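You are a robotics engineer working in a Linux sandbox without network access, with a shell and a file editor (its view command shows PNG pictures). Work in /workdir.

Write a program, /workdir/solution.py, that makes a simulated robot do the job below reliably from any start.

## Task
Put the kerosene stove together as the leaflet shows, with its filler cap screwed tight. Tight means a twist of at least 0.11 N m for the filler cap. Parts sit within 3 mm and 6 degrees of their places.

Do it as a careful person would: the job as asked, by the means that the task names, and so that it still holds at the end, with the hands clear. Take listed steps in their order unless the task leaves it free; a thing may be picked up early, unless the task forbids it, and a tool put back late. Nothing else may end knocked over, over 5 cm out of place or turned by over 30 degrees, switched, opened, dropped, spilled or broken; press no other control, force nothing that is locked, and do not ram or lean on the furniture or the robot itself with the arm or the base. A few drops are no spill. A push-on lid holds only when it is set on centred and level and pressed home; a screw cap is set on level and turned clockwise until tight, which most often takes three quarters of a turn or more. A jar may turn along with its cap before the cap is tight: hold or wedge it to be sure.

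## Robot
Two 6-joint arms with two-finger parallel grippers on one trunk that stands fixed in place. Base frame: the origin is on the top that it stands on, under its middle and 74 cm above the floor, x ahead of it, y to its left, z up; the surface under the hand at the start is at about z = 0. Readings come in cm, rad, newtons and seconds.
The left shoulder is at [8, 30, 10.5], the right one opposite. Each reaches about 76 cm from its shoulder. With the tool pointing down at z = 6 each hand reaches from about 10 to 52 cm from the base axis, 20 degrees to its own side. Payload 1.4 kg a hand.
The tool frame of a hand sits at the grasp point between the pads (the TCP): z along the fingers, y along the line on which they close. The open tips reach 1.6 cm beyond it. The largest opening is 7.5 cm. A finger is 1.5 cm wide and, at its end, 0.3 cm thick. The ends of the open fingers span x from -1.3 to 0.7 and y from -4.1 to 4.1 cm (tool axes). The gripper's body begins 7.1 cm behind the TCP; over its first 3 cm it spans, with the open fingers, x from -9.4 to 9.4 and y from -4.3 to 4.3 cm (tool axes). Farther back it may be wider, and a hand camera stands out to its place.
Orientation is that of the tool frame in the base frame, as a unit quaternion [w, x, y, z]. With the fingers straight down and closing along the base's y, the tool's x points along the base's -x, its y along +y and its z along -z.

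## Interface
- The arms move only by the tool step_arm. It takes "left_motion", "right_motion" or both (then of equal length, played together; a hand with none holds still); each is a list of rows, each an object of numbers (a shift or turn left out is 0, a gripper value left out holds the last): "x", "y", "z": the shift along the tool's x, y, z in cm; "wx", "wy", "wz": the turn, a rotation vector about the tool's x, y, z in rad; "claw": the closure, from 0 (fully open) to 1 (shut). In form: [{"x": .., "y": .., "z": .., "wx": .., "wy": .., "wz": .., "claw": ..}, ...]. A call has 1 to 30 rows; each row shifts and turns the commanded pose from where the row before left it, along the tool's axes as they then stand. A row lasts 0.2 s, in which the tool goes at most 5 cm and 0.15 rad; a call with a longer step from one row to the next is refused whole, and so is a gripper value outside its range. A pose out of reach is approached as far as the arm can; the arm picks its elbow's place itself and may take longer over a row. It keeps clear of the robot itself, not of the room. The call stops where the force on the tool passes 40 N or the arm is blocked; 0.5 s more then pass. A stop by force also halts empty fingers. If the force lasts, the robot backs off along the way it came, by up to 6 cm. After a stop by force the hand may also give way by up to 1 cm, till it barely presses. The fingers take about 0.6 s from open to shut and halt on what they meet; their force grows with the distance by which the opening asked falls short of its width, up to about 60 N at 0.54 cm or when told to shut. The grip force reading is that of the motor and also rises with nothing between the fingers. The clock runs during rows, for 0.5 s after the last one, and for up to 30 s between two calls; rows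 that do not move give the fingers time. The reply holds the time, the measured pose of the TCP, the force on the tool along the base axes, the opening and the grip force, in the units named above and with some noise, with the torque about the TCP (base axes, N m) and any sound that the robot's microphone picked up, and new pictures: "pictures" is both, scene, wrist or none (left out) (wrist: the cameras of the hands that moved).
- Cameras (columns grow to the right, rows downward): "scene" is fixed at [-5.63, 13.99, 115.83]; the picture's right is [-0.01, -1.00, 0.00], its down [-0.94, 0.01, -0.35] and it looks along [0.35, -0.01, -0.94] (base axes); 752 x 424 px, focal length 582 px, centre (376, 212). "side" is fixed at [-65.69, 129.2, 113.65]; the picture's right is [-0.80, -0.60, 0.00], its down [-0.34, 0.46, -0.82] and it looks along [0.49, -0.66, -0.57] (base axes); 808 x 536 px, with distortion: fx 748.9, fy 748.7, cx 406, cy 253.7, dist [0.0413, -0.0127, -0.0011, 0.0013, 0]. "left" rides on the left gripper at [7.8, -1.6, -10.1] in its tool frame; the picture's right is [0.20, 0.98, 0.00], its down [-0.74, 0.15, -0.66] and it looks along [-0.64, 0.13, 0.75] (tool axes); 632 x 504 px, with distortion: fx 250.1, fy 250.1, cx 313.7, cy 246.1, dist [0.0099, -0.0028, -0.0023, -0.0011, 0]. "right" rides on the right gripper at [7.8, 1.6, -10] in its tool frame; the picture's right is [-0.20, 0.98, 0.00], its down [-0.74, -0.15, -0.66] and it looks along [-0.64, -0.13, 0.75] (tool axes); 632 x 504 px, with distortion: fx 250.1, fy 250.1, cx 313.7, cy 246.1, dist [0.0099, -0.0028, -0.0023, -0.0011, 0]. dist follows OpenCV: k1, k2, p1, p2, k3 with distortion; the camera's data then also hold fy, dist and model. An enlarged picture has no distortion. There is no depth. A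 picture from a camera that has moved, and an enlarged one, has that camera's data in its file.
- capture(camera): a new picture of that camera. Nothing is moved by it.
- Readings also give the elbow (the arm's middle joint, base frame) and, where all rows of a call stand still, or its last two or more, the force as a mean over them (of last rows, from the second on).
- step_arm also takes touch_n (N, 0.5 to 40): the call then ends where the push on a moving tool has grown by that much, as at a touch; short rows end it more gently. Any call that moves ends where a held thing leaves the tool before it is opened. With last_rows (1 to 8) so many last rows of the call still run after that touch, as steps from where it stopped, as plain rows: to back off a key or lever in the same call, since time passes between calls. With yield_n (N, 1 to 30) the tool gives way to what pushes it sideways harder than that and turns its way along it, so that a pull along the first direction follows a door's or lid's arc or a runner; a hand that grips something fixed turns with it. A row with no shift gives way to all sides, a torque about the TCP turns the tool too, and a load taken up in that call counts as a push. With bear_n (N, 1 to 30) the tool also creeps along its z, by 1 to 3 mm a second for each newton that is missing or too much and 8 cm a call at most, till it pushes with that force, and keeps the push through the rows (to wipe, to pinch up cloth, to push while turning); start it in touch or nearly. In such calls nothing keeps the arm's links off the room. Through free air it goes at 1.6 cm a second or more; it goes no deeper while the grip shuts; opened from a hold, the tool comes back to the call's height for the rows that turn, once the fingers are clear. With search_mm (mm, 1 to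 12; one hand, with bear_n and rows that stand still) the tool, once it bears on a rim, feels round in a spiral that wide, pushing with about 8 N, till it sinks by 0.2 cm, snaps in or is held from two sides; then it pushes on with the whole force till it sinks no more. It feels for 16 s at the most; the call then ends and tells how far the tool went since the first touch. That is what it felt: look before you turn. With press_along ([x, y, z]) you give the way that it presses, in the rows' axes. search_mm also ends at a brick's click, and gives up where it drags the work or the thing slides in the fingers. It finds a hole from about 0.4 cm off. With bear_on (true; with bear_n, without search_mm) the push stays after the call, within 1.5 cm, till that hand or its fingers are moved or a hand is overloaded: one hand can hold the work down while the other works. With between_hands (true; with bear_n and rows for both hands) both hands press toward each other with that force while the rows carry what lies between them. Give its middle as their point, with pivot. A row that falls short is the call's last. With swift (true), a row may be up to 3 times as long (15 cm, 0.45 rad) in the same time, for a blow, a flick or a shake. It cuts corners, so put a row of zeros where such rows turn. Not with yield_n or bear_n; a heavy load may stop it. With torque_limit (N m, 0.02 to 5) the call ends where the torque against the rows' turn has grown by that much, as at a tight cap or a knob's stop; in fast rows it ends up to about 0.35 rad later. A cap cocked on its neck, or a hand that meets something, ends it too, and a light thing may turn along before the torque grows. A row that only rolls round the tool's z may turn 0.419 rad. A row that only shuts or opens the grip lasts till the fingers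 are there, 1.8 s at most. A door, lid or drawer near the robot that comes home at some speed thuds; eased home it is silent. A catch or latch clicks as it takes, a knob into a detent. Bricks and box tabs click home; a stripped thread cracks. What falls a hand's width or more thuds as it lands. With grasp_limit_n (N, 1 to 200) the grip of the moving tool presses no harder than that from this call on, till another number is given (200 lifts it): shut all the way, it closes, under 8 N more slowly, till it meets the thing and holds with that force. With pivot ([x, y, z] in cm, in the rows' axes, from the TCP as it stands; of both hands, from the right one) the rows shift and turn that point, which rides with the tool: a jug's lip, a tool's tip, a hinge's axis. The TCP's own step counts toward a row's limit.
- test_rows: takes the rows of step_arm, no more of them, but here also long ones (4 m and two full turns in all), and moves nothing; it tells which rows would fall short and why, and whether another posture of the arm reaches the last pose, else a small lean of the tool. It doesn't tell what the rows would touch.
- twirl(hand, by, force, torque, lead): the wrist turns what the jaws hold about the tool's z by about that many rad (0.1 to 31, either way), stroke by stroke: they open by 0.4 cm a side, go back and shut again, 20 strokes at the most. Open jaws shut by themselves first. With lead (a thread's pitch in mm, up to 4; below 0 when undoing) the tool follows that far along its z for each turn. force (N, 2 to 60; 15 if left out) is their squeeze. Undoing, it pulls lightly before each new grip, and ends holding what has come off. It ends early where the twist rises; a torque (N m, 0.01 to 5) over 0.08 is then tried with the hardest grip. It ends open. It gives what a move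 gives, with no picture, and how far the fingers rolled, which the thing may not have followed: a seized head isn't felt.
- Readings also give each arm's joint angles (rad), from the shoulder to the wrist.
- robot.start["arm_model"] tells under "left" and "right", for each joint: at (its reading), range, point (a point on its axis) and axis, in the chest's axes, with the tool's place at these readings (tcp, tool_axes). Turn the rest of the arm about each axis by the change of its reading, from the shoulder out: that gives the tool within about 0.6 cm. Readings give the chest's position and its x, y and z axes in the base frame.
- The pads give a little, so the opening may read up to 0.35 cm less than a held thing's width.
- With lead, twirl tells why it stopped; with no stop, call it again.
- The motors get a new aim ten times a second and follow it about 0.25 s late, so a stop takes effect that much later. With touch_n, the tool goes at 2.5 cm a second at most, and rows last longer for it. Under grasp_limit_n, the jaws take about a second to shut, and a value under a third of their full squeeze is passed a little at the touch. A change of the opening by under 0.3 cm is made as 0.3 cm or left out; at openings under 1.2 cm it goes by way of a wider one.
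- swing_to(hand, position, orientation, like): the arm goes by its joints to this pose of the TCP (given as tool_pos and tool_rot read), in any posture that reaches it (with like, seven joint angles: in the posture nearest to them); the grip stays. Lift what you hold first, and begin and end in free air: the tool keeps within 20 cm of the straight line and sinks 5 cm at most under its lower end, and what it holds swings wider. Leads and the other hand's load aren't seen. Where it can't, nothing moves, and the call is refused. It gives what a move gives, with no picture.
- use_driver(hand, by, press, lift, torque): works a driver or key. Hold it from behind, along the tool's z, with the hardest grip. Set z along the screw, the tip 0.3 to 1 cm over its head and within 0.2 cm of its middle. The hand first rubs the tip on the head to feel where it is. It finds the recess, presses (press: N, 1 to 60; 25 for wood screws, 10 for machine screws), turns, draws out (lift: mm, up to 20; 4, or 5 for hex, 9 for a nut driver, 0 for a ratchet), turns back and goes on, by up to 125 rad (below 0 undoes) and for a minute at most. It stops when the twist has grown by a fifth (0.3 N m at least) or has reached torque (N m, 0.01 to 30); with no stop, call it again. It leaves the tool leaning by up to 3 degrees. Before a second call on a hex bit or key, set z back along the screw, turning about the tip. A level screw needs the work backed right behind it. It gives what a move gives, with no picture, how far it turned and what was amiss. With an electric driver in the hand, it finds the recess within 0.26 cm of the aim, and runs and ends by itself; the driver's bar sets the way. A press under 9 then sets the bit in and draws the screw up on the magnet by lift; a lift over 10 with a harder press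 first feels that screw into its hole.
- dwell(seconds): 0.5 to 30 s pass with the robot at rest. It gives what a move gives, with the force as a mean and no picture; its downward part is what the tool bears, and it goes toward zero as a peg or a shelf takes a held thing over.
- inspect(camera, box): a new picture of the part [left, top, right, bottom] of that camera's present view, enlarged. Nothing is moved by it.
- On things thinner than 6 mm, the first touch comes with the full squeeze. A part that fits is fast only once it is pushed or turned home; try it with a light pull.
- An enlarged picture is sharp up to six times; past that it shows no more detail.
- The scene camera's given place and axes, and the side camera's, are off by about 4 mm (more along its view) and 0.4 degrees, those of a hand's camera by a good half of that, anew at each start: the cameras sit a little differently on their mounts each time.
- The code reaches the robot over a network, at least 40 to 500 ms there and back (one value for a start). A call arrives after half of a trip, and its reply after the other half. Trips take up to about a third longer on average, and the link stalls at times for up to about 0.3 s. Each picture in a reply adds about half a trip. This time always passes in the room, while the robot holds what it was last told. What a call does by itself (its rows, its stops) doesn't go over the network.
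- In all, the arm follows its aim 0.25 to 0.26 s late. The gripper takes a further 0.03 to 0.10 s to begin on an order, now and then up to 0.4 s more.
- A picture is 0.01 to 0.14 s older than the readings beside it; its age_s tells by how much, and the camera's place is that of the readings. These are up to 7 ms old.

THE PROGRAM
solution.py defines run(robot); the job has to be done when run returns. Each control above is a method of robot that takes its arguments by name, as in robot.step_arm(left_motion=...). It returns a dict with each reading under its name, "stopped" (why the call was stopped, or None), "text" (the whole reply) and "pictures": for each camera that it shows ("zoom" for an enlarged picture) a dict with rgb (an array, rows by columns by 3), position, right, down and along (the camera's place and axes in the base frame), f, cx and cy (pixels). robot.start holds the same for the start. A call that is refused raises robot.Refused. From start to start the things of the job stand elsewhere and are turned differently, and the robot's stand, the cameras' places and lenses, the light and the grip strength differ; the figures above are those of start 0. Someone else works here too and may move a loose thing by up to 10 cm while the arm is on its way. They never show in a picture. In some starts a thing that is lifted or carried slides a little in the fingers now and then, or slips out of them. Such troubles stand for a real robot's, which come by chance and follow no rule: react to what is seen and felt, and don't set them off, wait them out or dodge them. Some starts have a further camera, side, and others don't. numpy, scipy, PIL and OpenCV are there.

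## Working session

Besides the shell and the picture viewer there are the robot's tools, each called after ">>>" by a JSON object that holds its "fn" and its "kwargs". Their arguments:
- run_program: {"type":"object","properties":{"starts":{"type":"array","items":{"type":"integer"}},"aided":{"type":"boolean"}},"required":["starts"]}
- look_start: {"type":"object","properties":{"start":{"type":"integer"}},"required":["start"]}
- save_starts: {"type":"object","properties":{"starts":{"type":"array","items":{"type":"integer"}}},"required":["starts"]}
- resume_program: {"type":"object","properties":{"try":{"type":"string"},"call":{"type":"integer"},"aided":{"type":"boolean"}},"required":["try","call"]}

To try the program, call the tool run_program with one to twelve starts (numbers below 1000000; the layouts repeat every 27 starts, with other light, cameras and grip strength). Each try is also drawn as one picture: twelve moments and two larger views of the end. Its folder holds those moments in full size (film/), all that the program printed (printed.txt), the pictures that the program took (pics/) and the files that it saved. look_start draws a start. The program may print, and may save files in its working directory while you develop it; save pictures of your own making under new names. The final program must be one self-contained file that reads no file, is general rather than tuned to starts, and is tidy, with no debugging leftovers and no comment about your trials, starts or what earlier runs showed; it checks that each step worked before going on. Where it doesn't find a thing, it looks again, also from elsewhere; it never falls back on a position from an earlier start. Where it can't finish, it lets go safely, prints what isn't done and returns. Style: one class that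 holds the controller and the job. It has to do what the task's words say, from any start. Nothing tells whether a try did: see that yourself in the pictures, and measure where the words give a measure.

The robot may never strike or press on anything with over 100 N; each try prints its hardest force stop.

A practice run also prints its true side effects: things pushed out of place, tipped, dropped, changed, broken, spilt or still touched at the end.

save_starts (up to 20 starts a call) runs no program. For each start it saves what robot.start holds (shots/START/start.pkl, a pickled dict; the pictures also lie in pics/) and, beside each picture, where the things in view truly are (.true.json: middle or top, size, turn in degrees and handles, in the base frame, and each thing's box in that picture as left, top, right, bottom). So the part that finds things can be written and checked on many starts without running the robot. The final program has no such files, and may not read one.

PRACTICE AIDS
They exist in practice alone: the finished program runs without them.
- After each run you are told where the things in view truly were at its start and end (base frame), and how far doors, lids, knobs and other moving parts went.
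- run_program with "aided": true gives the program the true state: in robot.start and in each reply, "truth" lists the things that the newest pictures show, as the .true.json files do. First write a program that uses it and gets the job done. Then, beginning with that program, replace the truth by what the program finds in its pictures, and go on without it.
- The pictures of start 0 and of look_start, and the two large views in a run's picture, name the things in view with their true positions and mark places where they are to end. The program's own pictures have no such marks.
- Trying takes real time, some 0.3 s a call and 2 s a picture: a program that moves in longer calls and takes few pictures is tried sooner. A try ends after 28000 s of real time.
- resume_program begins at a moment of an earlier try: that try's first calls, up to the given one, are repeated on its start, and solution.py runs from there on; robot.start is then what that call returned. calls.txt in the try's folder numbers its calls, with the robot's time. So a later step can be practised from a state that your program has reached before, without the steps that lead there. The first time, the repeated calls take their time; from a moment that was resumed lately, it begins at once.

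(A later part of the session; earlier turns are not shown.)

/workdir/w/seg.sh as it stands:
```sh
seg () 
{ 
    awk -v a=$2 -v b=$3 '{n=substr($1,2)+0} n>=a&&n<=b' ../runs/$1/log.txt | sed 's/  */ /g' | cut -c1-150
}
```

```bash
cd /workdir/w && sed -n 331,641p src/b_est.py
```

```text
        if zoom < 1.2:
            picture = self.robot.capture(camera=arm.side)["pictures"][arm.side]
        else:
            whole = make_view(self.robot.start["pictures"][arm.side], arm.camera)
            size = np.array(whole.rgb.shape[1::-1])
            middle, part = project(whole, apply(inverse(self.pose(arm.camera)), point)), size / min(zoom, 6)
            low = np.clip(middle - part / 2, 0, size - part).astype(int)
            box = [*low.tolist(), *(low + part).astype(int).tolist()]
            picture = self.robot.inspect(camera=arm.side, box=box)["pictures"]["zoom"]
        view = make_view(picture, arm.camera)
        view.blocked = np.logical_or(*(finger_mask(view, self.pose(one.hand, arm.camera), one.opening) for one in self.arms))
        return view

    def see_fingers(self, view, arm):
        """The fingers' outline tells how the camera sits on the hand."""
        shape = finger_shape(arm.opening)
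        pose, slopes = self.relative(view, arm.hand)
        fit = match_outline(view, pose, slopes @ self.spread @ slopes.T + MODEL_NOISE, shape.points, shape.tangents)
        self.note("fingers", fit.share, fit.surprise, fit.step * 10)
        if fit.share > 0.6:
            fit.pose, fit.extra, fit.information = pose @ to_pose(fit.step), np.zeros(6), 0.2 * fit.information
            self.accept(view, arm.hand, fit)

    def unsure(self, view, thing):
        """How far off a thing may be, as seen from a camera."""
        slopes = self.relative(view, thing)[1][3:]
        return np.sqrt(np.trace(slopes @ self.spread @ slopes.T))

    def near(self, view, reach):
        """The things that stand on the table within reach of a camera, the largest first."""
        eye = self.pose(view.camera)[:3, 3]
        return sorted((thing for thing in self.loose if thing.parent is None and self.known(thing) and not self.is_lying(thing)
                       and length(self.pose(thing)[:3, 3] - eye) < reach + thing.shape.radius), key=lambda one: -one.shape.radius)

    def see_around(self, view, unsure=0.15):
        """Improves the estimates of the things on the table near the camera that are not known well; gives those seen."""
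        return [thing for thing in self.near(view, 42) if self.unsure(view, thing) > unsure
                and self.see(view, thing, 0.55, shown=0.2 if thing is self.tank else 0.5, whole=True)]

    def has_gone(self, view, thing):
        """Whether a view that should show a thing well does not show it."""
        fit = self.match(view, thing, True, JOGGED[1])
        self.note("  check", thing.kind, fit.share, fit.shown, fit.surprise)
        return fit.shown > 0.3 and fit.share < 0.3

    # ------------------------------------------------------------ finding things

    def scene_view(self):
        """The scene camera's picture, pieced together from enlarged parts."""
        picture = self.robot.capture(camera="scene")["pictures"]["scene"]
        height, width = picture["rgb"].shape[:2]
        view = make_view(picture, self.scene)
        view.rgb, view.blocked = np.zeros((3 * height, 3 * width, 3), np.uint8), np.zeros((3 * height, 3 * width), bool)
        view.focal, view.centre, view.dist = 3 * view.focal, 3 * view.centre + 1, None
        for column, row in product(range(3), repeat=2):
            left, top = int(column * 0.33 * width), int(row * 0.33 * height)
            box = [left, top, left + int(0.34 * width), top + int(0.34 * height)]
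            tile = make_view(self.robot.inspect(camera="scene", box=box)["pictures"]["zoom"], self.scene)
            scale = view.focal / tile.focal
            cv2.warpAffine(tile.rgb, np.c_[np.diag(scale), view.centre - scale * tile.centre], view.rgb.shape[1::-1],
                           view.rgb, cv2.INTER_LINEAR, cv2.BORDER_TRANSPARENT)
        return view

    def learn_table(self, view):
        """Notes the colour and extent of the table, and where the leaflet stands."""
        rgb = edge_map(view, self.pose(view.camera), 0)[1].astype(np.float32) + 4
        middle = rgb[np.ix_(abs(MAP_Y) < 40, abs(MAP_X - 30) < 25)].reshape(-1, 3)
        tint = np.log(cv2.blur(rgb, (3, 3)) / np.median(middle[middle[:, 0] > middle[:, 1]], 0))
        wooden = (tint.max(-1) - tint.min(-1) < 0.28) & (tint.mean(-1) > -1)
        wooden = cv2.morphologyEx(wooden.astype(np.uint8), cv2.MORPH_OPEN, np.ones((7, 7), np.uint8))
        left, top, width, height, _ = max(cv2.connectedComponentsWithStats(wooden)[2][1:], key=lambda patch: patch[-1])
        self.table = np.zeros_like(wooden)
        self.table[top:top + height, left:left + width] = 1
        self.find_leaflet(view, np.clip(tint[..., 2], 0, 0.7) * (tint[..., 0] > -0.25) * self.table)

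    def find_leaflet(self, view, paper):
        """The leaflet's foot is a straight border between paper and wood, with wood at both ends."""
        coarse = cv2.resize(paper, None, fx=0.5, fy=0.5, interpolation=cv2.INTER_AREA)
        found = []
        for yaw in np.radians(np.arange(-90, 90, 3)):
            kernel = np.zeros((113, 113), np.float32)
            for weight, x0, x1, y0, y1 in ((3, 0.3, 2.5, -20.7, 20.7), (-2, -2.5, -0.3, -20.7, 20.7),
                                           (-1, 0, 2, 21.5, 25), (-1, 0, 2, -25, -21.5)):
                spots = apply(turn(2, yaw), [(x0, y0, 0), (x1, y0, 0), (x1, y1, 0), (x0, y1, 0)])[:, :2] / MAP_STEP / 2 + 56
                strip = cv2.fillConvexPoly(np.zeros_like(kernel), np.round(spots * 8).astype(np.int32), 1, shift=3)
                kernel += weight * strip / strip.sum()
            merit = cv2.filter2D(coarse, -1, kernel, borderType=cv2.BORDER_CONSTANT)
            row, column = np.unravel_index(merit.argmax(), merit.shape)
            found.append((merit.max(), planar(MAP_X[2 * column], MAP_Y[2 * row], yaw)))
        poses = [pose for _, pose in sorted(found, key=lambda one: -one[0])[:8]]
        self.choose(view, self.leaflet, [(None, pose, (0, 0, 0.02, 0.5, 0.8, 0)) for pose in poses], 0)

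    def free_room(self, ignored=()):
        """Map of the distance from each place well within the table to the nearest known thing."""
        free = np.ones_like(self.table)
        for other in self.solid_things():
            if other not in ignored and other.kind != "arm" and other.parent is None:
                for piece in other.shape.pieces:
                    paint(free, apply(self.pose(other), piece), 0)
        within = cv2.distanceTransform(self.table, cv2.DIST_L2, 3) * MAP_STEP > 4
        return cv2.distanceTransform(free, cv2.DIST_L2, 3) * MAP_STEP * within

    def family_edges(self, thing):
        """Edge points and their directions of a thing and all that stands in it, in its axes, and the large parts' heights."""
        self.put(thing, None, np.eye(4))
        members = [(member.shape, self.pose(member)) for member in self.family(thing)]
        thing.base = None
        return (np.vstack([apply(pose, shape.points) for shape, pose in members]),
                np.vstack([shape.tangents @ pose[:3, :3].T for shape, pose in members]),
                [pose[2, 3] + shape.height for shape, pose in members[1:] if shape.radius > 5])

    def standing(self, view, thing):
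        """Likely poses of a thing that stands on the table."""
        levels, period, room = SOUGHT[thing.kind]
        points, tangents, tops = self.family_edges(thing)
        layers = []
        for level in [*levels, *tops]:
            chosen = np.flatnonzero((abs(points[:, 2] - level) < 0.06) & (abs(tangents[:, 2]) < 0.1))
            chosen = chosen[::len(chosen) // 80 + 1]
            if len(chosen):
                field, rgb = edge_map(view, self.pose(view.camera), level)
                layers.append((field, points[chosen], tangents[chosen]))
        merit, yaws = turning_merit(layers, np.arange(0, period or 0.001, 0.45 / thing.shape.radius))
        if thing.kind == "support":
            merit *= blots(rgb)
        poses = peaks(merit * (self.free_room() > room), yaws, 12)
        if thing in (self.tank, self.plate):
            return [best_turn(view, self.pose(view.camera), pose, points, tangents) for pose in poses[:3]]
        return poses

    def lying(self, view, thing):
        """Likely poses of a thing that lies on the table."""
        rest = LYING[thing.kind]
        frame = make_shape(lines=frame_lines(*apply(rest, thing.shape.hull).max(0)[:2], 0), spacing=0.4)
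        field, rgb = edge_map(view, self.pose(view.camera), rest[2, 3])
        merit, yaws = turning_merit([(field, frame.points, frame.tangents)], np.arange(0, np.pi, 0.45 / frame.radius))
        if thing.kind == "support":
            merit *= blots(rgb)
        return [pose @ turn(2, end) @ rest for pose in peaks(merit * (self.free_room() > 1), yaws, 8) for end in (0, np.pi)]

    def metal_view(self, view):
        """A view to keep, which shows the hues of steel and brass and the edges, and leaves out the known grey things."""
        camera = self.pose(view.camera)
        greys = [apply(inverse(camera) @ self.pose(thing), piece) for thing in self.solid_things()
                 if thing not in (self.tank, self.plate, self.wick_rack, self.leg_rack) for piece in thing.shape.pieces]
        kept = Record(**vars(view))
        kept.camera = Record(**{**vars(self.trunk), "base": camera})
        kept.blocked = view.blocked | silhouette(view, greys)
        bare = np.insert(MAP_PLACES[self.free_room() > 1][::41], 2, 0, 1)
        wood = project(view, apply(inverse(camera), bare[~self.hidden(view, bare)]))
        kept.rgb = np.dstack([metal_hues(view.rgb, np.vstack([view.centre, wood[in_picture(kept, wood)]])),
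                              cv2.GaussianBlur(edge_field(*gradients(view.rgb), 0.02), (0, 0), 1)])
        return kept

    def rod_evidence(self, view, kind, middles, axes):
        """How strongly a metal view speaks for (up to 1) or against rods with these middles and axes.

        An upright leg mirrors the table, so it is known by its edges and not by its hue.
        """
        heights, radii, hues = RODS[kind].T
        camera = self.pose(view.camera)
        rays = unit(camera[:3, 3] - middles)
        across = np.cross(axes, rays)
        marks = middles[:, None] + (heights - SHAPES[kind].height / 2)[:, None] * axes[:, None]
        aside = np.c_[0 * radii, radii * 0.55, radii * -0.55, radii + 0.3, -radii - 0.3, radii, -radii]
        pixels = project(view, apply(inverse(camera), marks[:, :, None] + aside[..., None] * unit(across)[:, None, None]))
        found = pick_pixels(view.rgb, pixels.reshape(len(axes), -1, 2)).reshape(*pixels.shape[:-1], 4)
        hue = np.where(hues[:, None], found[..., 1], found[..., 0])
        scores = hue[..., :3].mean(-1) * (1.7 - hue[..., 3:5].max(-1)) - 0.7
        mirrors = (axes[:, 2] > 0.9) & (kind == "leg")
        normals = doubled(unit(pixels[mirrors, :, 5:6] - pixels[mirrors, :, 6:]))
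        scores[mirrors] = 2 * np.maximum((found[mirrors, :, 5:, 2:] * normals).sum(-1).min(-1), 0) - 0.5
        shown = in_picture(view, pixels[:, :, 0])
        shown[shown] = ~self.hidden(view, (marks + 0.5 * rays[:, None])[shown])
        return (scores * shown).mean(1) * length(across)

    def ground(self, points):
        """The points of the table, or of the low things on it, that lie in plumb with these."""
        columns = points[:, None] * (1, 1, 0) + np.outer(np.arange(9, -0.05, -0.1), (0, 0, 1))
        gaps = self.clearance(np.insert(columns, 3, 0.05, -1)[:, :, None], [arm.body for arm in self.arms], 0.0)
        return columns[np.arange(len(points)), (gaps < 0).argmax(1)]

    def rod_unrest(self, kind, middles, axes):
        """How far the two halves of rods with these middles and axes are from resting on something."""
        points = middles[:, None, None] + np.linspace(-0.48, 0.48, 20).reshape(2, 10, 1) * SHAPES[kind].height * axes[:, None, None]
        gaps = self.clearance(np.insert(points, 3, SHAPES[kind].radius, -1), [arm.body for arm in self.arms], 0.0)
        return np.minimum(abs(gaps), 1.5).sum(1)

    def rod_guesses(self, view, kind):
        """Middles and axes of rods that would lie over the slim patches of their hue in a metal view."""
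        camera, radius, count = self.pose(view.camera), SHAPES[kind].radius, 4000
        hues, seen = map(to_map, from_above(view, camera, radius))
        hue = hues[..., int(RODS[kind][0, 2])]
        slim = cv2.blur(cv2.morphologyEx(hue, cv2.MORPH_TOPHAT, np.ones((11, 11), np.uint8)), (3, 3)) * seen * self.table
        odds = slim.ravel().astype(float) ** 4 + 1e-9
        middles = np.insert(self.random.choice(MAP_PLACES.reshape(-1, 2), count, p=odds / odds.sum()), 2, radius, 1)
        rises = self.random.exponential(3.0, count) * (self.random.random(count) < 0.6)
        middles += (camera[:3, 3] - middles) * rises[:, None] / camera[2, 3]
        pitches = self.random.normal(0, 2 * rises / SHAPES[kind].height)
        return middles, np.c_[(*polar(np.cos(pitches), self.random.uniform(0, 2 * np.pi, count)), np.sin(pitches))]

    def fit_rod(self, thing, middles, axes):
        """Improves guesses at a fallen rod by all the views of it; gives the best pose and each view's evidence for it."""
        half, radius, eye = thing.shape.height / 2, thing.shape.radius, self.pose(thing.views[0].camera)[:3, 3]
        for jitter in np.geomspace(0.8, 0.06, 10):
            evidence = np.array([self.rod_evidence(view, thing.kind, middles, axes) for view in thing.views])
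            costs = 0.07 * self.rod_unrest(thing.kind, middles, axes) + 0.003 * length(middles - thing.last) - evidence.sum(0)
            best = np.repeat(costs.argsort()[:25], 30)
            ends = middles[best[0]] + np.outer((-half, half), axes[best[0]])
            steps = self.random.normal(0, jitter, (2, len(best), 4)) * (np.arange(len(best))[:, None] % 30) / 30
            steps = steps[..., :3] + 3 * steps[..., 3:] * unit(eye - middles[best])
            middles, axes = middles[best] + steps[0], unit(axes[best] + steps[1] / half)
            axes[2::3] *= -1
        ends[ends[:, 2] < radius + 0.45, 2] = radius
        return rod_pose(*ends), evidence[:, best[0]]

    def find_rod(self, view, thing):
        """Seeks a rod in this view and the earlier ones; it counts as found once views from several sides agree."""
        seats, middle = self.free_seats(thing), (0, 0, thing.shape.height / 2)
        holes = {hole: self.pose(hole.parent) @ hole.pose for hole in seats + self.free_holes(thing)}
        feet = np.vstack([self.ground(self.random.normal(thing.last, 4, (1500, 3)))] + [pose[:3, 3] for pose in holes.values()])
        thing.views = thing.views[-3:] + [self.metal_view(view)]
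        guesses = [self.rod_guesses(one, thing.kind) for one in thing.views] + [(feet + middle, 0 * feet + (0, 0, 1))]
        pose, evidence = self.fit_rod(thing, *map(np.vstack, zip(*guesses)))
        thing.lead = apply(pose, middle) if evidence.sum() > 0.3 else None
        self.note("  rod", thing.kind, apply(pose, middle), pose[:3, 2], evidence)
        if len(evidence) < 3 or np.sum(evidence > 0.2) < 2 or evidence.sum() < 0.7:
            return False
        for hole, place in holes.items():
            if lean(pose) < 0.2 and length((apply(pose, middle) - apply(place, middle)) / (1, 1, 3)) < 0.9:
                self.put(thing, hole.parent, hole.pose, ASKEW[1] / 2)
                thing.seat = hole if hole in seats else None
                return True
        self.put(thing, None, shift(*self.ground(apply(pose, [middle]))[0]) if lean(pose) < 0.1 else pose, FALLEN)
        return True

    def see_rod(self, view, thing):
        """Adds a view of a lying rod to the earlier ones; tells whether it bears them out."""
        before, thing.base = self.pose(thing), None
        thing.views = thing.views[-3:] + [self.metal_view(view)]
        pose, evidence = self.fit_rod(thing, apply(before, [(0, 0, thing.shape.height / 2)]), before[None, :3, 2])
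        self.put(thing, None, pose, FALLEN)
        self.note("  see rod", self.miss(thing, before), evidence)
        return evidence[-1] > -0.15 and length(self.miss(thing, before) * (4, 4, 4, 1, 1, 1)) < 2

    def see_reversed(self, view, thing):
        """Whether a held rod fits a view much better with its ends swapped; if so, the estimate is mended."""
        base, pose = thing.base, self.pose(thing, thing.parent) @ shift(z=thing.shape.height) @ turn(0, np.pi)
        share = self.match(view, thing, extra=SLID[1]).share
        thing.base = pose @ inverse(to_pose(self.state[thing.block]))
        is_reversed = self.match(view, thing, extra=SLID[1]).share > share + 0.18
        thing.base = base
        if is_reversed:
            self.put(thing, thing.parent, pose, SLID[1])
        return is_reversed

    def choose(self, view, thing, places, least):
        """Takes the one of these places (parent, pose, doubts) at which a thing fits the view best, if well enough."""
        best = Record(merit=-1.0)
        for place in places:
            self.put(thing, *place)
            fit = self.match(view, thing, whole=True)
            fit.place, fit.merit = place, fit.share * min(1, fit.shown * (1.3 if place[2] is FALLEN else 2.5))
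            if fit.merit and thing.kind == "support":
                middle = moved_balls(self.pose(thing) @ to_pose(fit.step), np.array([(0, 0, thing.shape.height / 2, 0.3)]))
                fit.merit *= self.clearance(middle, [thing]) > 0
            if thing.last.any() and fit.merit > 0.45: self.note("   cand", (self.pose(thing) @ shift(z=thing.shape.height / 2))[:3, 3], self.pose(thing)[:3, 2], float(fit.merit))
            best = max(best, fit, key=lambda one: one.merit)
            if place[2] is ON_TABLE and (best.merit > 0.75 or (best.merit > 0.6 and best.merit > 2 * fit.merit)):
                break
        self.note("  choose", thing.kind, best.merit)
        if best.merit <= least:
            thing.parent = thing.base = None
            return False
        self.put(thing, *best.place)
        self.accept(view, thing, best)
        return True

    def find(self, view, thing):
        """Seeks a thing in a view: in a seat that it was over, fallen over or standing on the table."""
        if thing.kind in RODS:
            return self.find_rod(view, thing)
        seats = [seat for seat in self.free_seats(thing) if thing is not self.cap
                 and length((self.pose(seat.parent) @ seat.pose)[:2, 3] - thing.last[:2]) < 2]
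        places = [(seat.parent, seat.pose, ASKEW[1]) for seat in seats if view.camera is not self.scene or thing.shape.radius > 2.5]
        if thing.kind in LYING and thing.last.any():
            places += [(None, pose, FALLEN) for pose in self.lying(view, thing)]
        places += [(None, pose, ON_TABLE) for pose in self.standing(view, thing)]
        found = self.choose(view, thing, places, 0.33 if thing.shape.radius > 5 else 0.5)
        thing.seat = next((seat for seat in seats if thing.base is seat.pose and self.sits(thing, seat.pose)), None)
        return found

    def is_lying(self, thing):
        return thing.kind in LYING and thing.parent is None and self.pose(thing)[2, 2] < 0.5

    def sits(self, thing, place, tolerance=1.0):
        """Whether a thing is upright and at a place given in its parent's axes."""
        astray = to_step(inverse(place) @ self.pose(thing, thing.parent))
        return length(astray[:2]) < 0.09 * tolerance and length(astray[3:]) < 0.4 * tolerance

    def free_seats(self, thing):
        """The empty seats of the leaflet's step that a thing belongs to."""
        return [seat for parts, seats in self.steps for seat in seats
                if thing in parts and self.known(seat.parent) and all(part.seat is not seat for part in parts)]

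    def free_holes(self, thing):
        """The empty holes of the rack that a thing belongs in."""
        racks = (self.wicks, self.wick_rack, WICK_RACK_HOLES), (self.legs, self.leg_rack, LEG_RACK_HOLES)
        return [make_seat(rack, shift(*hole), rack.shape.height, RACK_FLOOR)
                for parts, rack, holes in racks for hole in holes if thing in parts and self.known(rack)
                and all(length(self.pose(part, rack)[:2, 3] - hole) > 1 for part in self.family(rack)[1:])]
```

```bash
cd /workdir/w && cat src/d_plan.py src/c_motion.py
```

```text
    # ------------------------------------------------------------ planning

    def clearance(self, balls, ignored=(), table=-0.2):
        """For each row of balls, how far it keeps from the table and from the things on it; 3 at most."""
        flat = balls.reshape(-1, 4)
        gaps = np.minimum(flat[:, 2] - flat[:, 3] - table, 3)
        for thing in self.solid_things():
            if thing not in ignored:
                pose = self.pose(thing)
                hull = apply(pose, thing.shape.hull)
                near = np.flatnonzero(flat[:, 2] - flat[:, 3] < hull[:, 2].max() + 3)
                for axis in (0, 1):
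                    beyond = abs(flat[near, axis] - (hull[:, axis].max() + hull[:, axis].min()) / 2) - flat[near, 3]
                    near = near[beyond < np.ptp(hull[:, axis]) / 2 + 3]
                if len(near):
                    distance = distance_to(thing.shape, apply(inverse(pose), flat[near, :3]))
                    gaps[near] = np.minimum(gaps[near], distance - flat[near, 3])
        return gaps.reshape(balls.shape[:-1]).min(-1)

    def gaps(self, arm, postures, in_hand, ignored):
        """For each true posture, how far an arm and what is in its hand keep from everything."""
        return np.minimum(self.clearance(arm_balls(self.pose(arm.foot), postures, in_hand), ignored),
                          body_gap(arm.stand, postures - self.offsets(arm), in_hand) - 0.85)

    def free_height(self, thing, pose):
        """How far a thing has to be lifted from a pose to be clear of all around it and free to go sideways."""
        ignored, balls = self.family(thing) + [arm.body for arm in self.arms], shape_balls(thing.shape, 2.0)
        aside = np.array([shift(z=-0.35)] + [shift(*polar(far, k * np.pi / 2)) for far in (1.7, 3.4) for k in range(4)])
        for height in np.arange(1.5, 16, 1.0):
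            gaps = self.clearance(moved_balls(aside @ shift(z=height) @ pose, balls), ignored)
            if min(gaps[0], gaps[1:].reshape(2, 4).min(0).max()) > 0.9:
                break
        return height

    def strain(self, arm, tools, heights, opening, ignored=()):
        """How awkward each tool pose is, also when raised by these heights; infinite where it cannot be had."""
        joints = np.array([self.posture(arm, shift(z=height) @ tools) for height in heights])
        room = joint_room(joints - self.offsets(arm)).min(0)
        fit = np.flatnonzero(room > 0.025)
        costs = np.full(len(tools), np.inf)
        if len(fit):
            joints = joints[:, fit]
            reach = wrist_reach(joints).min(0)
            gap = self.gaps(arm, joints, hand_balls(opening), [*ignored] + [other.body for other in self.arms]).min(0)
            cost = (0.04 / room[fit] + 0.6 * joints[0, :, 4] ** 2 + 0.3 / (joints[0, :, 2] - 0.3)
                    + 4 / np.maximum(reach - 4, 1) + 0.02 * reach + 2.5 * np.exp(-np.maximum(gap, 0) / 0.3)
                    + 8 * ((room[fit] < 0.06) | (gap < 0.08) | (reach < 7)))
            cost += sum(3 * np.exp(-length(joints[0] - shunned) ** 2 / 0.3) for shunned in arm.shunned)
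            costs[fit] = np.where((gap > -0.15) & (reach > 6), cost, np.inf)
        return costs

    def blindness(self, arm, tools, point, ignored):
        """For each tool pose, whether a point is hidden from the hand's camera or beyond its picture."""
        cameras = tools @ self.pose(arm.camera, arm.hand)
        eyes, ahead = cameras[:, :3, 3], apply(inverse(cameras), point[None])[:, 0]
        hidden = ahead[:, 1] < -0.9 * ahead[:, 2]
        for thing in self.solid_things():
            if thing not in ignored and thing.kind != "arm" and length(self.pose(thing)[:2, 3] - point[:2]) < 25:
                local = inverse(self.pose(thing))
                hidden |= hidden_by(thing.shape, apply(local, np.tile(point, (len(tools), 1))), apply(local, eyes))
        return hidden

    def viewpoint(self, arm, point, steep, eyes=(), ignored=()):
        """A posture from which a free hand's camera sees a point well, so steeply, and otherwise than from these places."""
        stand, other = self.pose(arm.foot), self.other(arm)
        pan = np.arctan2(*(point - stand[:3, 3])[1::-1])
        postures = self.random.uniform((pan - 1.2, -1.2, 0.7, -0.6, -1.2, -1.8), (pan + 1.2, 1.0, 2.6, 1.4, 1.2, 1.8), (60000, 6))
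        cameras = tool_pose(stand, postures) @ self.pose(arm.camera, arm.hand)
        x, y, z = apply(inverse(cameras), point[None])[:, 0].T
        fit = (abs(x) < 0.7 * z) & (abs(y + 0.5 * z) < 0.3 * z) & (wrist_reach(postures) > 9) & (joint_room(postures) > 0.15)
        postures, rays = postures[fit], cameras[fit, :3, 3] - point
        far = length(rays)
        rays /= far[:, None]
        costs = 0.06 * abs(far - 25) + 6 * (rays[:, 2] - steep) ** 2 + 0.3 * length(postures - self.true_joints(arm))
        costs += 3 * (abs(y + 0.5 * z) > 0.14 * z)[fit]
        costs += sum(4 * np.exp(6 * (rays @ (eye - point) / length(eye - point) - 1)) for eye in eyes)
        balls = arm_balls(self.pose(other.foot), self.true_joints(other), hand_balls(other.opening)) - (*point, 0)
        along = np.clip(rays @ balls[:, :3].T, 0, far[:, None])[..., None] * rays[:, None]
        costs += 6 * ((length(along - balls[:, :3]) - balls[:, 3]).min(1) < 0.6)
        costs += 6 * self.blindness(arm, tool_pose(stand, postures), point, ignored)
        for batch in np.array_split(costs.argsort(), len(costs) // 200 + 1):
            clear = batch[self.gaps(arm, postures[batch], hand_balls(arm.opening), [arm.body]) > 2.2] if len(batch) else ()
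            if len(clear):
                return postures[clear[0]]
        raise NoWay(f"the {arm.side} hand finds no place to look from")

    def handling(self, arm, thing, pose, lift, grip, tools, opening):
        """The strain of each tool pose with which a grip takes a thing from a pose or leaves it there."""
        costs = self.strain(arm, tools, (0, lift / 2, max(lift, self.rise(thing, pose, grip))), opening, [thing])
        if lean(pose) > 0.2 and np.isfinite(costs).any():
            costs[~fingers_pass(thing.shape, pose, tools, opening)] = np.inf
        return costs

    def setting(self, arm, thing, seat, grip, known):
        """The cost of setting a thing into a seat at each of a grip's yaws; what is worked out is kept in known."""
        pose = self.pose(seat.parent) @ seat.pose
        if seat not in known:
            known[seat] = self.free_height(thing, pose)
        if (arm, seat, grip) not in known:
            tools, mouth = pose @ turn(2, grip.yaws) @ grip.pose, apply(pose, (0, 0, seat.depth + 0.3))
            cost = self.handling(arm, thing, pose, known[seat], grip, tools, grip.release)
            if seat.parent and thing.shape.radius < 2.5 and np.isfinite(cost).any():
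                cost += 2 * self.blindness(arm, shift(z=seat.depth) @ tools, mouth, [thing])
            if seat.parent and grip.rough and thing.kind not in RODS:
                cost += 15
            if seat.parent and thing is self.cap:
                stroke = np.cumprod([np.roll(cost, k) < 8 for k in range(1, 9)], 0).sum(0) * (grip in GRIPS["cap"])
                cost += np.where(stroke > 1, 8 / np.maximum(stroke, 1) + 2 * grip.tilt, np.inf)
            known[arm, seat, grip] = cost
        return known[arm, seat, grip]

    def rise(self, thing, pose, grip):
        """How far the hand has to be raised from a grip for the fingers to be well above a thing at a pose."""
        return (thing.shape.height - grip.pose[2, 3] if lean(pose) < 1 else thing.shape.radius + 1.5) + 3.5

    def starts(self, things, pose=None, wanted=lambda arm, grip: True):
        """The wanted ways to get hold of one of the things, where it is or at the given pose, with their costs by skew and yaw."""
        for arm in self.arms:
            if arm.held and pose is None:
                yaws = np.arange(0, 6.28, SYMMETRY.get(arm.held.kind, np.radians(15)))
                grip = Record(**{**vars(arm.grip), "pose": self.pose(arm.hand, arm.held), "yaws": yaws})
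                return [Record(arm=arm, thing=arm.held, grip=grip, costs=np.where(yaws > 0, np.inf, 0)[None])]
        starts = []
        for thing in things:
            at = self.pose(thing) if pose is None else pose
            fallen = lean(at) > 0.2 or (pose is None and thing.last.any())
            lift = self.free_height(thing, at)
            for arm, grip in product(self.arms, GRIPS[thing.kind] + RESCUE_GRIPS.get(thing.kind, []) * bool(fallen)):
                if wanted(arm, grip):
                    tools = (at @ turn(2, grip.yaws) @ grip.pose @ grip.skews[:, None]).reshape(-1, 4, 4)
                    costs = self.handling(arm, thing, at, lift, grip, tools, grip.opening).reshape(grip.costs.shape)
                    starts.append(Record(arm=arm, thing=thing, grip=grip, costs=costs + grip.costs))
        return [start for start in starts if start.costs.min() < np.inf]

    def pairing(self, start, seat, known):
        """The easiest job that leads from a start to a seat."""
        arm, thing, grip = start.arm, start.thing, start.grip
        turns = grip.yaws - grip.yaws[:, None]
        costs = start.costs[..., None] + self.setting(arm, thing, seat, grip, known) + 0.7 * self.is_parked(arm)
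        if thing.kind in SYMMETRY:
            costs[:, np.cos(2 * np.pi * turns / SYMMETRY[thing.kind]) < 0.999] = np.inf
        skew, i, j = np.unravel_index(costs.argmin(), costs.shape)
        return Record(cost=costs.min() + seat.onward, arm=arm, thing=thing, seat=seat, grip=grip, skew=grip.skews[skew],
                      hold=turn(2, grip.yaws[i]) @ grip.pose, target=seat.pose @ turn(2, turns[i, j]))

    def easiest(self, starts, seats, known):
        return min([Record(cost=np.inf)] + [self.pairing(start, seat, known) for start, seat in product(starts, seats)],
                   key=lambda job: job.cost)

    def onward(self, thing, spot, seats, known):
        """The cost of taking a thing on from a spot to the easiest of these seats."""
        def wanted(arm, grip):
            return any(self.setting(arm, thing, seat, grip, known).min() < np.inf for seat in seats)

        return self.easiest(self.starts([thing], self.pose(spot.parent) @ spot.pose, wanted), seats, known).cost

    def spots(self, things):
        """Seats where one of the things can be put down for a new grip, the most promising first: the rack, then the free table."""
        thing = things[0]
        yield from self.free_holes(thing)
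        room = self.free_room(things if len(things) == 1 else ())[::10, ::10] - thing.shape.radius - 0.5 * thing.shape.height * thing.last.any()
        places = MAP_PLACES[::10, ::10][room > 2]
        reaches = np.array([abs(length(places - arm.stand[:2, 3]) - 30) for arm in self.arms])
        awkward = 0.5 * reaches.max(0) + 0.5 * reaches.min(0) - np.minimum(room[room > 2], 7)
        for _ in range(min(len(places), 30)):
            place = places[awkward.argmin()]
            awkward += 8 * np.exp(-length(places - place) ** 2 / 40)
            for yaw in np.arange(0, SYMMETRY.get(thing.kind, 0.1) - 0.01, np.pi / 3):
                yield make_seat(None, planar(*place, yaw))
            for yaw in np.arange(8) * np.pi / 4 if thing.kind in LYING and thing.last.any() else ():
                yield make_seat(None, planar(*place, yaw, 0.2) @ LYING[thing.kind])

    def plan(self, things, seats):
        """The next job that brings one of the things to one of the seats, or else to a spot on the way there.

        Things and seats are paired so that all goes easily, and the seats at the far side are filled first.
        """
        def rank(job):
            foot, middle = job.arm.stand[:2, 3], self.pose(job.seat.parent)
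            depth = length((middle @ job.seat.pose)[:2, 3] - foot) - length(middle[:2, 3] - foot)
            return job.cost - 0.15 * depth + 0.06 * length(self.pose(job.thing)[:2, 3] - foot)

        held = [arm.held for arm in self.arms if arm.held]
        things = held or sorted(things, key=lambda thing: not thing.last.any())
        starts, known = self.starts(things), {}
        jobs = [[self.easiest([start for start in starts if start.thing is thing], [seat], known) for seat in seats]
                for thing in things]
        pairs = zip(*linear_sum_assignment([[min(job.cost, 20) for job in row] for row in jobs]))
        direct = [jobs[i][j] for i, j in pairs if jobs[i][j].cost < np.inf]
        best = min(direct, key=rank) if direct and not (held and held[0].failures > 1) else Record(cost=np.inf)
        if best.cost < 10:
            return best
        goals = list(seats)
        for count, spot in enumerate(self.spots(things) if starts else ()):
            job, upright = self.easiest(starts, [spot], known), lean(spot.pose) < 1
            is_goal = upright and len(goals) < len(seats) + 6 and things[0].last.any()
            if job.cost < best.cost or is_goal:
                spot.onward = min(self.onward(things[0], spot, seats if upright else goals, known), 60 if held else np.inf)
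                spot.onward += 2 if spot.parent else 10 if upright and things[0].kind in RODS else 4
                job.cost += spot.onward
                best = min(best, job, key=lambda one: one.cost)
                goals += [spot] * bool(is_goal and spot.onward < 40)
            if count > 8 and best.cost < 20 + count / 4:
                break
        if best.cost < np.inf:
            return best
        raise NoWay(f"there is no way to take the {things[0].kind} to its place", None if things[0].parent else things[0])

    def is_parked(self, arm):
        return abs(arm.joints - PARKED[arm.side]).max() < 0.1

    def in_hand(self, arm, opening):
        """Balls in tool axes that cover a hand and what it holds."""
        held = [moved_balls(self.pose(arm.held, arm.hand), shape_balls(arm.held.shape))] if arm.held else []
        return np.vstack([hand_balls(opening), *held])

    def route(self, arm, goal, opening):
        """Postures, as true joint angles, by which the arm gets to a goal posture without touching anything."""
        if np.isnan(goal).any():
            raise NoWay(f"a place is out of the {arm.side} arm's reach")
        stand, ends = self.pose(arm.foot), np.array([self.true_joints(arm), goal])
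        in_hand, ignored, random = self.in_hand(arm, opening), [arm.body, arm.held], np.random.default_rng(len(arm.shunned))
        end_gaps = self.gaps(arm, ends, in_hand, ignored)

        def is_clear(postures, margin):
            away = length(tool_pose(stand, postures)[:, None, :3, 3] - tool_pose(stand, ends)[:, :3, 3])
            needed = np.minimum((end_gaps - 0.3 + margin * away / 18).min(1), margin)
            return (self.gaps(arm, postures, in_hand, ignored) > needed) & (wrist_reach(postures) > 5)

        def escape(posture):
            """Short steps up and out of a tight place."""
            for stride in np.geomspace(0.035, 0.15, 12):
                tried = np.clip(posture + random.normal(0, stride, (40, 6)), JOINT_LOW + 0.1, JOINT_HIGH - 0.1)
                merit = (np.minimum(self.gaps(arm, tried, in_hand, ignored), 2) + 0.3 * tool_pose(stand, tried)[:, 2, 3]
                         + 0.5 * np.minimum(wrist_reach(tried), 9))
                posture = tried[merit.argmax()]
                yield posture

        usual = [raised(stand, end, height) for end in ends for height in (2, 4, 7, 11, 15, 20, 26)]
        usual += [np.r_[end[0], TUCKED[1:4], other[4:]] for end in ends for other in ends]
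        between = ends[0] + random.random((60, 1)) * (ends[1] - ends[0]) + random.normal(0, 0.3, (60, 6))
        more = np.clip(between - (0, 0.3, 0.2, 0, 0, 0), JOINT_LOW + 0.12, JOINT_HIGH - 0.12)
        for margin in (1.8, 1.8, 1.3, 0.9):
            way = shortest_way(np.vstack([ends, usual, more]), lambda postures: is_clear(postures, margin))
            if way is not None:
                return way
            more = [*escape(ends[0]), *escape(ends[1])]
        raise NoWay(f"no free way for the {arm.side} arm")

    # ------------------------------------------------------------ moving

    def order(self, control, **arguments):
        """Calls a control that moves the robot and takes in the readings."""
        try:
            self.reply = getattr(self.robot, control)(**arguments)
        except self.robot.Refused as refusal:
            raise Trouble(f"a move was refused: {refusal}") from None
        for arm in self.arms:
            joints = np.round(read_joints(self.reply, arm.side) / ENCODER_STEP) * ENCODER_STEP
            steps = np.diff(np.vstack([arm.joints, arm.way + joints - arm.way[-1]]), axis=0)
            for step in steps:
                arm.play = np.clip(arm.play - step / JOINT_PLAY, -1, 1)
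            travel = abs(steps).sum(0)
            kept = np.exp(-travel - 0.3 * travel.max())
            self.state[arm.drift] *= kept
            self.spread[arm.drift] *= kept[:, None]
            self.spread[:, arm.drift] *= kept
            self.spread[arm.drift, arm.drift] += np.diag(ARM_DRIFT ** 2 * (1 - kept ** 2) + (travel > 0) * ENCODER_STEP ** 2 / 12)
            arm.joints, arm.way, arm.opening = joints, joints[None], self.reply[arm.side + "_grip_width"]
            arm.body.shape = arm_shape(arm.stand, joints)
        stopped = self.reply["stopped"] or ("out of reach" in self.reply["text"] and "out of reach")
        if stopped:
            for arm in self.arms:
                arm.command, arm.in_step = arm.joints, False
            raise Stopped(stopped)

    def swing(self, arm, joints):
        """Goes to a posture by an absolute order, after which the commanded pose is known."""
        pose = tool_pose(arm.stand, joints)
        self.order("swing_to", hand=arm.side, position=pose[:3, 3].tolist(), like=self.reply[arm.side + "_joint angles"],
                   orientation=np.roll(Rotation.from_matrix(pose[:3, :3]).as_quat(), 1).tolist())
        arm.command, arm.in_step = joints, True

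    def droop(self, arm, joints, push):
        """How far the soft joints give way under the weight of the held part, less the force with which it pushes down."""
        middle = tool_pose(arm.stand, joints) @ self.pose(arm.held, arm.hand) @ shift(z=0.4 * arm.held.shape.height)
        rising = (adjoint(shift(*-middle[:3, 3])) @ joint_screws(arm.stand, joints))[5]
        return JOINT_GIVE * (WEIGHTS[arm.held.kind] - push) * rising

    def move(self, arm, stretches, pace=0.85, opening=None, free=True, push=0.0, **options):
        """Follows lists of postures, given as joint readings, and slows down at the end of each list.

        Each command leads its joint by what friction holds it back and, if the hand holds a part, by its droop.
        Moves in free air improve that lead.
        """
        way = arm.joints[None]
        for postures in stretches:
            way = np.vstack([way, paced(arm.stand, np.vstack([way[-1], postures]), pace)[1:]])
        steps, lag = np.diff(way, axis=0), arm.friction * joint_lag(way[-1])
        lead = np.clip(arm.command - arm.joints - arm.bias - arm.droop, -1.2 * lag, 1.2 * lag)
        span = abs(steps).sum(0)
        arm.bias = arm.bias * np.exp(-0.3 * span.max())
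        rows = []
        for step, joints in zip(steps, way[1:]):
            lead = lead + np.minimum(abs(step) / 0.001, 1) * (np.sign(step) * lag - lead)
            arm.droop = self.droop(arm, joints, push) if arm.held else np.zeros(6)
            command = joints + arm.bias + lead + arm.droop
            rows += rows_between(tool_pose(arm.stand, arm.command), tool_pose(arm.stand, command))
            arm.command = command
        if opening is not None:
            rows[0]["claw"] = 1 - opening / FULL_OPENING
        parts = np.array_split(rows, (len(rows) + 29) // 30)
        for part, stretch in zip(parts, np.array_split(np.vstack([way, way[-1]]), len(parts))):
            arm.way = stretch
            self.order("step_arm", **{arm.side + "_motion": list(part)}, **options)
        miss = way[-1] - arm.joints
        if free and abs(miss).max() > 0.06:
            arm.in_step = False
            raise Stopped(f"the {arm.side} arm fell short")
        if free:
            miss = np.clip(miss, -0.015, 0.015) * (span > 0.002)
            arm.bias = np.clip(arm.bias + 0.5 * miss, -0.035, 0.035)
            arm.friction = np.clip(arm.friction + 0.15 * miss * np.sign(lead) / lag, 0.4, 2)

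    def unfold(self, arm):
        """From the starting posture up, back and aside, clear of the scene camera's view."""
        tucked = np.r_[arm.joints[0], TUCKED[1:]]
        self.move(arm, [[arm.joints + (0, -0.3, -0.1, 0, 0, 0), tucked, np.r_[PARKED[arm.side][0], TUCKED[1:]]]], free=False)
        self.swing(arm, PARKED[arm.side])

    def posture(self, arm, tools):
        """The true joint angles for true tool poses."""
        return solve_joints(self.pose(arm.foot), tools)

    def offsets(self, arm):
        """Roughly, what the true joints differ from their readings."""
        return self.joint_errors(arm, MID_POSTURE, np.zeros(6)) @ self.state

    def readings_for(self, arm, postures):
        """The joint readings at which the arm, going by these true postures, has them."""
        if np.isnan(postures).any():
            raise NoWay(f"a place is out of the {arm.side} arm's reach")
        play, last, offsets, readings = arm.play, self.true_joints(arm), self.offsets(arm), []
        for joints in postures:
            play = np.where(abs(joints - last) > 2e-4, np.sign(last - joints), play)
            readings.append(joints - self.joint_errors(arm, joints - offsets, play) @ self.state)
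            last = joints
        return np.clip(readings, JOINT_LOW + 0.02, JOINT_HIGH - 0.02)

    def travel(self, arm, goal, opening=None):
        """Goes to a true posture by a free way, and meanwhile sets the opening."""
        if not arm.in_step:
            with suppress(Trouble):
                self.swing(arm, arm.joints + arm.bias + arm.droop)
        stops = self.route(arm, goal, max(arm.opening, opening or 0))
        self.move(arm, self.readings_for(arm, stops)[:, None], opening=opening)

    def park(self, arm):
        if not self.is_parked(arm):
            self.travel(arm, PARKED[arm.side] + self.offsets(arm))

    def glide(self, arm, goals, pace=0.4, **options):
        """Takes the hand along straight lines to these true poses."""
        start, postures = self.pose(arm.hand), []
        for goal in goals:
            step = to_step(inverse(start) @ goal)
            count = int(length(step[3:]) + 10 * length(step[:3])) + 1
            postures += [self.posture(arm, start @ to_pose(step * (k + 1) / count)) for k in range(count)]
            start = goal
        self.move(arm, [self.readings_for(arm, postures)], pace, **options)

    def lift(self, arm, height):
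        self.glide(arm, [shift(z=height) @ self.pose(arm.hand)], free=False)

    def miss(self, thing, goal):
        """The turn and shift, in base axes, that would bring a thing to a goal pose."""
        pose = self.pose(thing)
        return np.r_[to_step(goal @ inverse(pose))[:3], goal[:3, 3] - pose[:3, 3]]

    def nudge(self, arm, thing, goal, slack, pace=0.3, **options):
        """A small move of the hand or what it holds.  A joint that moves stops a little amiss, so few are used."""
        joints = self.true_joints(arm)
        slopes = adjoint(shift(*-self.pose(thing)[:3, 3])) @ joint_screws(self.pose(arm.foot), joints) / np.array(slack)[:, None]
        wanted = self.miss(thing, goal) / slack
        best = np.inf, None
        for used in list(product((0, 1), repeat=6))[1:]:
            part = slopes * used
            change = np.linalg.solve(part.T @ part + np.eye(6) * 300, part.T @ wanted)
            cost = ((wanted - part @ change) ** 2).sum() + ((part * JOINT_SCATTER) ** 2).sum() + 300 * change @ change
            best = min(best, (cost, change), key=lambda one: one[0])
        self.move(arm, [self.readings_for(arm, [joints + best[1]])], pace, **options)

    def settle(self, arm, thing, goal, slack):
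        """Nudges the hand or what it holds until it is at a goal pose within the slack."""
        for _ in range(6):
            self.note("  miss", self.miss(thing, goal) * 10)
            if abs(self.miss(thing, goal) / slack).max() < 1:
                return
            self.nudge(arm, thing, goal, slack)

    def set_fingers(self, arm, opening):
        self.order("step_arm", **{arm.side + "_motion": [{"claw": 1 - min(opening / FULL_OPENING, 1)}]})
```

```bash
cd /workdir/w && . ./seg.sh; seg 025_start70 430 470 | cut -c1-190 | head -110
```

```text
[430] down [-0.01 -0.07 0.02 2.07 -0.18 0.62] F [3.2, 0.2, 2.8]
[433] see plate True share 0.77 shown 0.56 sur 1 rank 0 [ 0.04 0.03 -0.02 -0.63 0.6 -0.42]
[433] see wide sleeve True share 0.72 shown 0.19 sur 1 rank 0 [-0. -0.01 0. 0.41 -0.08 0.13]
[433] see spreader True share 0.78 shown 1.00 sur 0 rank 0 [ 0. 0.01 0. 0.15 -0. 0.02]
[433] see plate True share 0.77 shown 0.56 sur 0 rank 0 [ 0. -0. 0. -0.09 0.08 0.02]
[433] seated [ 0.03 0.02 -0.03 -0.52 0.3 -0.37] felt -0.62 True
[433] ===== support left 3.77 tilt 0.85 w 1.12 t 684.4 
[435] check tank 0.0 0.0 0.0
[435] check leg rack 0.0 0.0 0.0
[435] check support 0.0 0.0 0.0
[435] check support 0.66 0.42 0.26
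[437] see support True share 0.65 shown 1.00 sur 2 rank 0 [-0.03 0. 0. -0.7 -0.31 0.54]
[437] see support True share 0.69 shown 1.00 sur 1 rank 0 [-0.01 0. 0. -0.34 -0.07 0.16]
[438] miss [-0.03 0. 0.04 1.55 0.21 1.47]
[439] miss [-0.02 0.12 0.05 -0.52 0.14 1.13]
[440] width 1.14 51.1 astray [-0.09 0.08 0.03 -0.72 0.48 -0.91]
[441] lifted 1.5 2.35 1.14
[443] see plate True share 0.77 shown 0.32 sur 1 rank 0 [ 0.01 -0.01 -0. 0.75 -0. -0.4 ]
[443] see wide sleeve True share 0.99 shown 0.10 sur 2 rank 0 [ 0. -0.01 0. 0.34 0.45 0.27]
[443] see spreader True share 0.71 shown 0.12 sur 0 rank 0 [ 0. -0. 0. -0. 0.08 0.08]
[443] see support True share 0.89 shown 0.34 sur 12 rank 2 [ 0.37 -0.53 0.87 1.08 2.41 0.48]
[445] see plate True share 0.51 shown 0.23 sur 2 rank 0 [-0.01 0.01 0.01 -0.51 0.18 -0.18]
[445] see spreader True share 0.72 shown 0.24 sur 0 rank 0 [ 0. -0. 0. 0.01 0.07 0.05]
[445] see support True share 0.75 shown 0.40 sur 4 rank 0 [-0.2 -0.77 0.08 -1. -0.11 1.76]
[447] WATCH [ 20.12 -27.09 9. ]
[448] see plate True share 0.64 shown 0.71 sur 3 rank 0 [-0.03 -0.04 -0.07 1.42 -0.12 1.02]
[448] see drum True share 0.61 shown 0.09 sur 16 rank 0 [-0.05 -0.06 0. -0.18 0.32 0.67]
[448] see wide sleeve True share 0.84 shown 0.18 sur 1 rank 0 [-0. 0. -0. 0.01 -0.01 -0.26]
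[448] see spreader True share 0.74 shown 1.00 sur 2 rank 0 [-0.01 0.02 0. -0.01 0.27 -0.14]
[448] see leg True share 1.00 shown 0.15 sur 1 rank 0 [ 0.03 -0.07 -0. -0.16 -0.01 0.66]
[448] see support True share 0.55 shown 0.50 sur 8 rank 0 [ 0.01 1.67 -0.02 -0.43 0.02 -3.89]
[449] see plate True share 0.66 shown 0.25 sur 1 rank 0 [ 0. 0.01 0.02 0.15 -0.24 0.03]
[449] see wide sleeve True share 0.94 shown 0.08 sur 0 rank 0 [ 0. -0. 0. -0.04 -0.01 -0.03]
[449] see spreader True share 1.00 shown 0.20 sur 0 rank 0 [-0. 0. 0. 0.02 0.03 -0.01]
[449] see support True share 0.42 shown 0.56 sur 0 rank 0 [-0.03 0.03 -0.02 -0.11 -0.19 0.09]
[451] miss [ 0.9 -0.27 -0.07 -0.27 2.87 1.84]
[452] miss [ 0.12 -0.08 -0.03 -0.28 0.87 -1.04]
[453] miss [ 0.1 -0.11 -0. 0.44 0.58 -1.03]
[454] dip [-0.02 -0.01 -0. -0.46 -1.64 -7.02] F [1.8, -1.4, 3.9]
[455] WRIGGLE [-0.12 0.02 -0.07 1.27 -1.08 -7.28] F [2.9, -0.8, 2.7]
[456] dip [-0.21 -0. -0.12 -0.39 -2.39 -5.83] F [-1.2, 1.0, 2.5]
[458] see plate True share 0.56 shown 0.22 sur 1 rank 0 [ 0. 0.03 -0.01 -0.18 0.27 0.03]
[458] see spreader False share 0.43 shown 0.32 sur 1 rank 0 [ 0. 0.02 0. 0.16 0.12 -0.15]
[458] see support True share 0.62 shown 0.61 sur 0 rank 0 [ 0.02 -0.01 0.01 -0.06 0.07 0.08]
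[460] WATCH [ 17.67 -24.98 9.07]
[461] see plate True share 0.63 shown 0.77 sur 1 rank 0 [-0. 0.04 0.01 -1.15 0.63 -0.22]
[461] see wide sleeve True share 0.78 shown 0.19 sur 0 rank 0 [ 0. 0. -0. 0.01 0.05 -0.1 ]
[461] see spreader True share 0.81 shown 1.00 sur 1 rank 0 [-0.01 0.01 0. -0.05 0.16 0.03]
[461] see leg True share 0.92 shown 0.26 sur 0 rank 0 [ 0.01 -0.02 0. -0.02 0.08 0.12]
[461] see support True share 0.39 shown 0.54 sur 1 rank 0 [ 0. -0.12 -0.02 1.18 -0.23 -0.86]
[462] see plate True share 0.70 shown 0.27 sur 1 rank 0 [ 0. 0.01 0.02 -0.05 -0.05 0.15]
[462] see wide sleeve True share 0.90 shown 0.09 sur 0 rank 0 [ 0. -0.01 0. -0.04 0.04 0.03]
[462] see spreader True share 0.95 shown 0.19 sur 0 rank 0 [ 0. 0. 0. -0.03 -0.02 0.03]
[462] see support True share 0.40 shown 0.57 sur 4 rank 0 [-0.02 0.08 -0.03 -0.55 -0.03 0.38]
[464] miss [-0.27 -0.07 -0.12 -0.48 -2.85 1.85]
[465] miss [-0.12 0.08 -0.11 -0.06 -0.94 -1.02]
[466] miss [-0.11 0.07 -0.09 0.31 -0.18 -0.9 ]
[467] dip [-0.14 -0.04 -0.14 -0.74 -0.5 -5.9 ] F [-0.2, 0.1, 4.2]
[468] WRIGGLE [-0.18 0.02 -0.19 -0.11 -1.53 -6.22] F [2.9, -0.3, 2.8]
[469] dip [-0.2 0.12 -0.04 -1.85 -0.71 -6.37] F [0.0, -0.9, 1.6]
```

```bash
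cd /workdir/w && cat pv.py | head -30; python3 pv.py 025_start70 437 443 445 448 449 458
```

```text
import sys,cv2,numpy as np
from px import *
run=sys.argv[1]; L=calls(run); ims=[]
for n in map(int,sys.argv[2:]):
    for c in L[n][2]['pictures']:
        im=cv2.imread(picfile(run,n,c)); im=cv2.resize(im,(632,504)); cv2.putText(im,f'{n} {c}',(5,20),0,.7,(0,0,255),2); ims.append(im)
while len(ims)%3: ims.append(ims[0]*0)
cv2.imwrite('/tmp/m.png',np.vstack([np.hstack(ims[i:i+3]) for i in range(0,len(ims),3)]))
```

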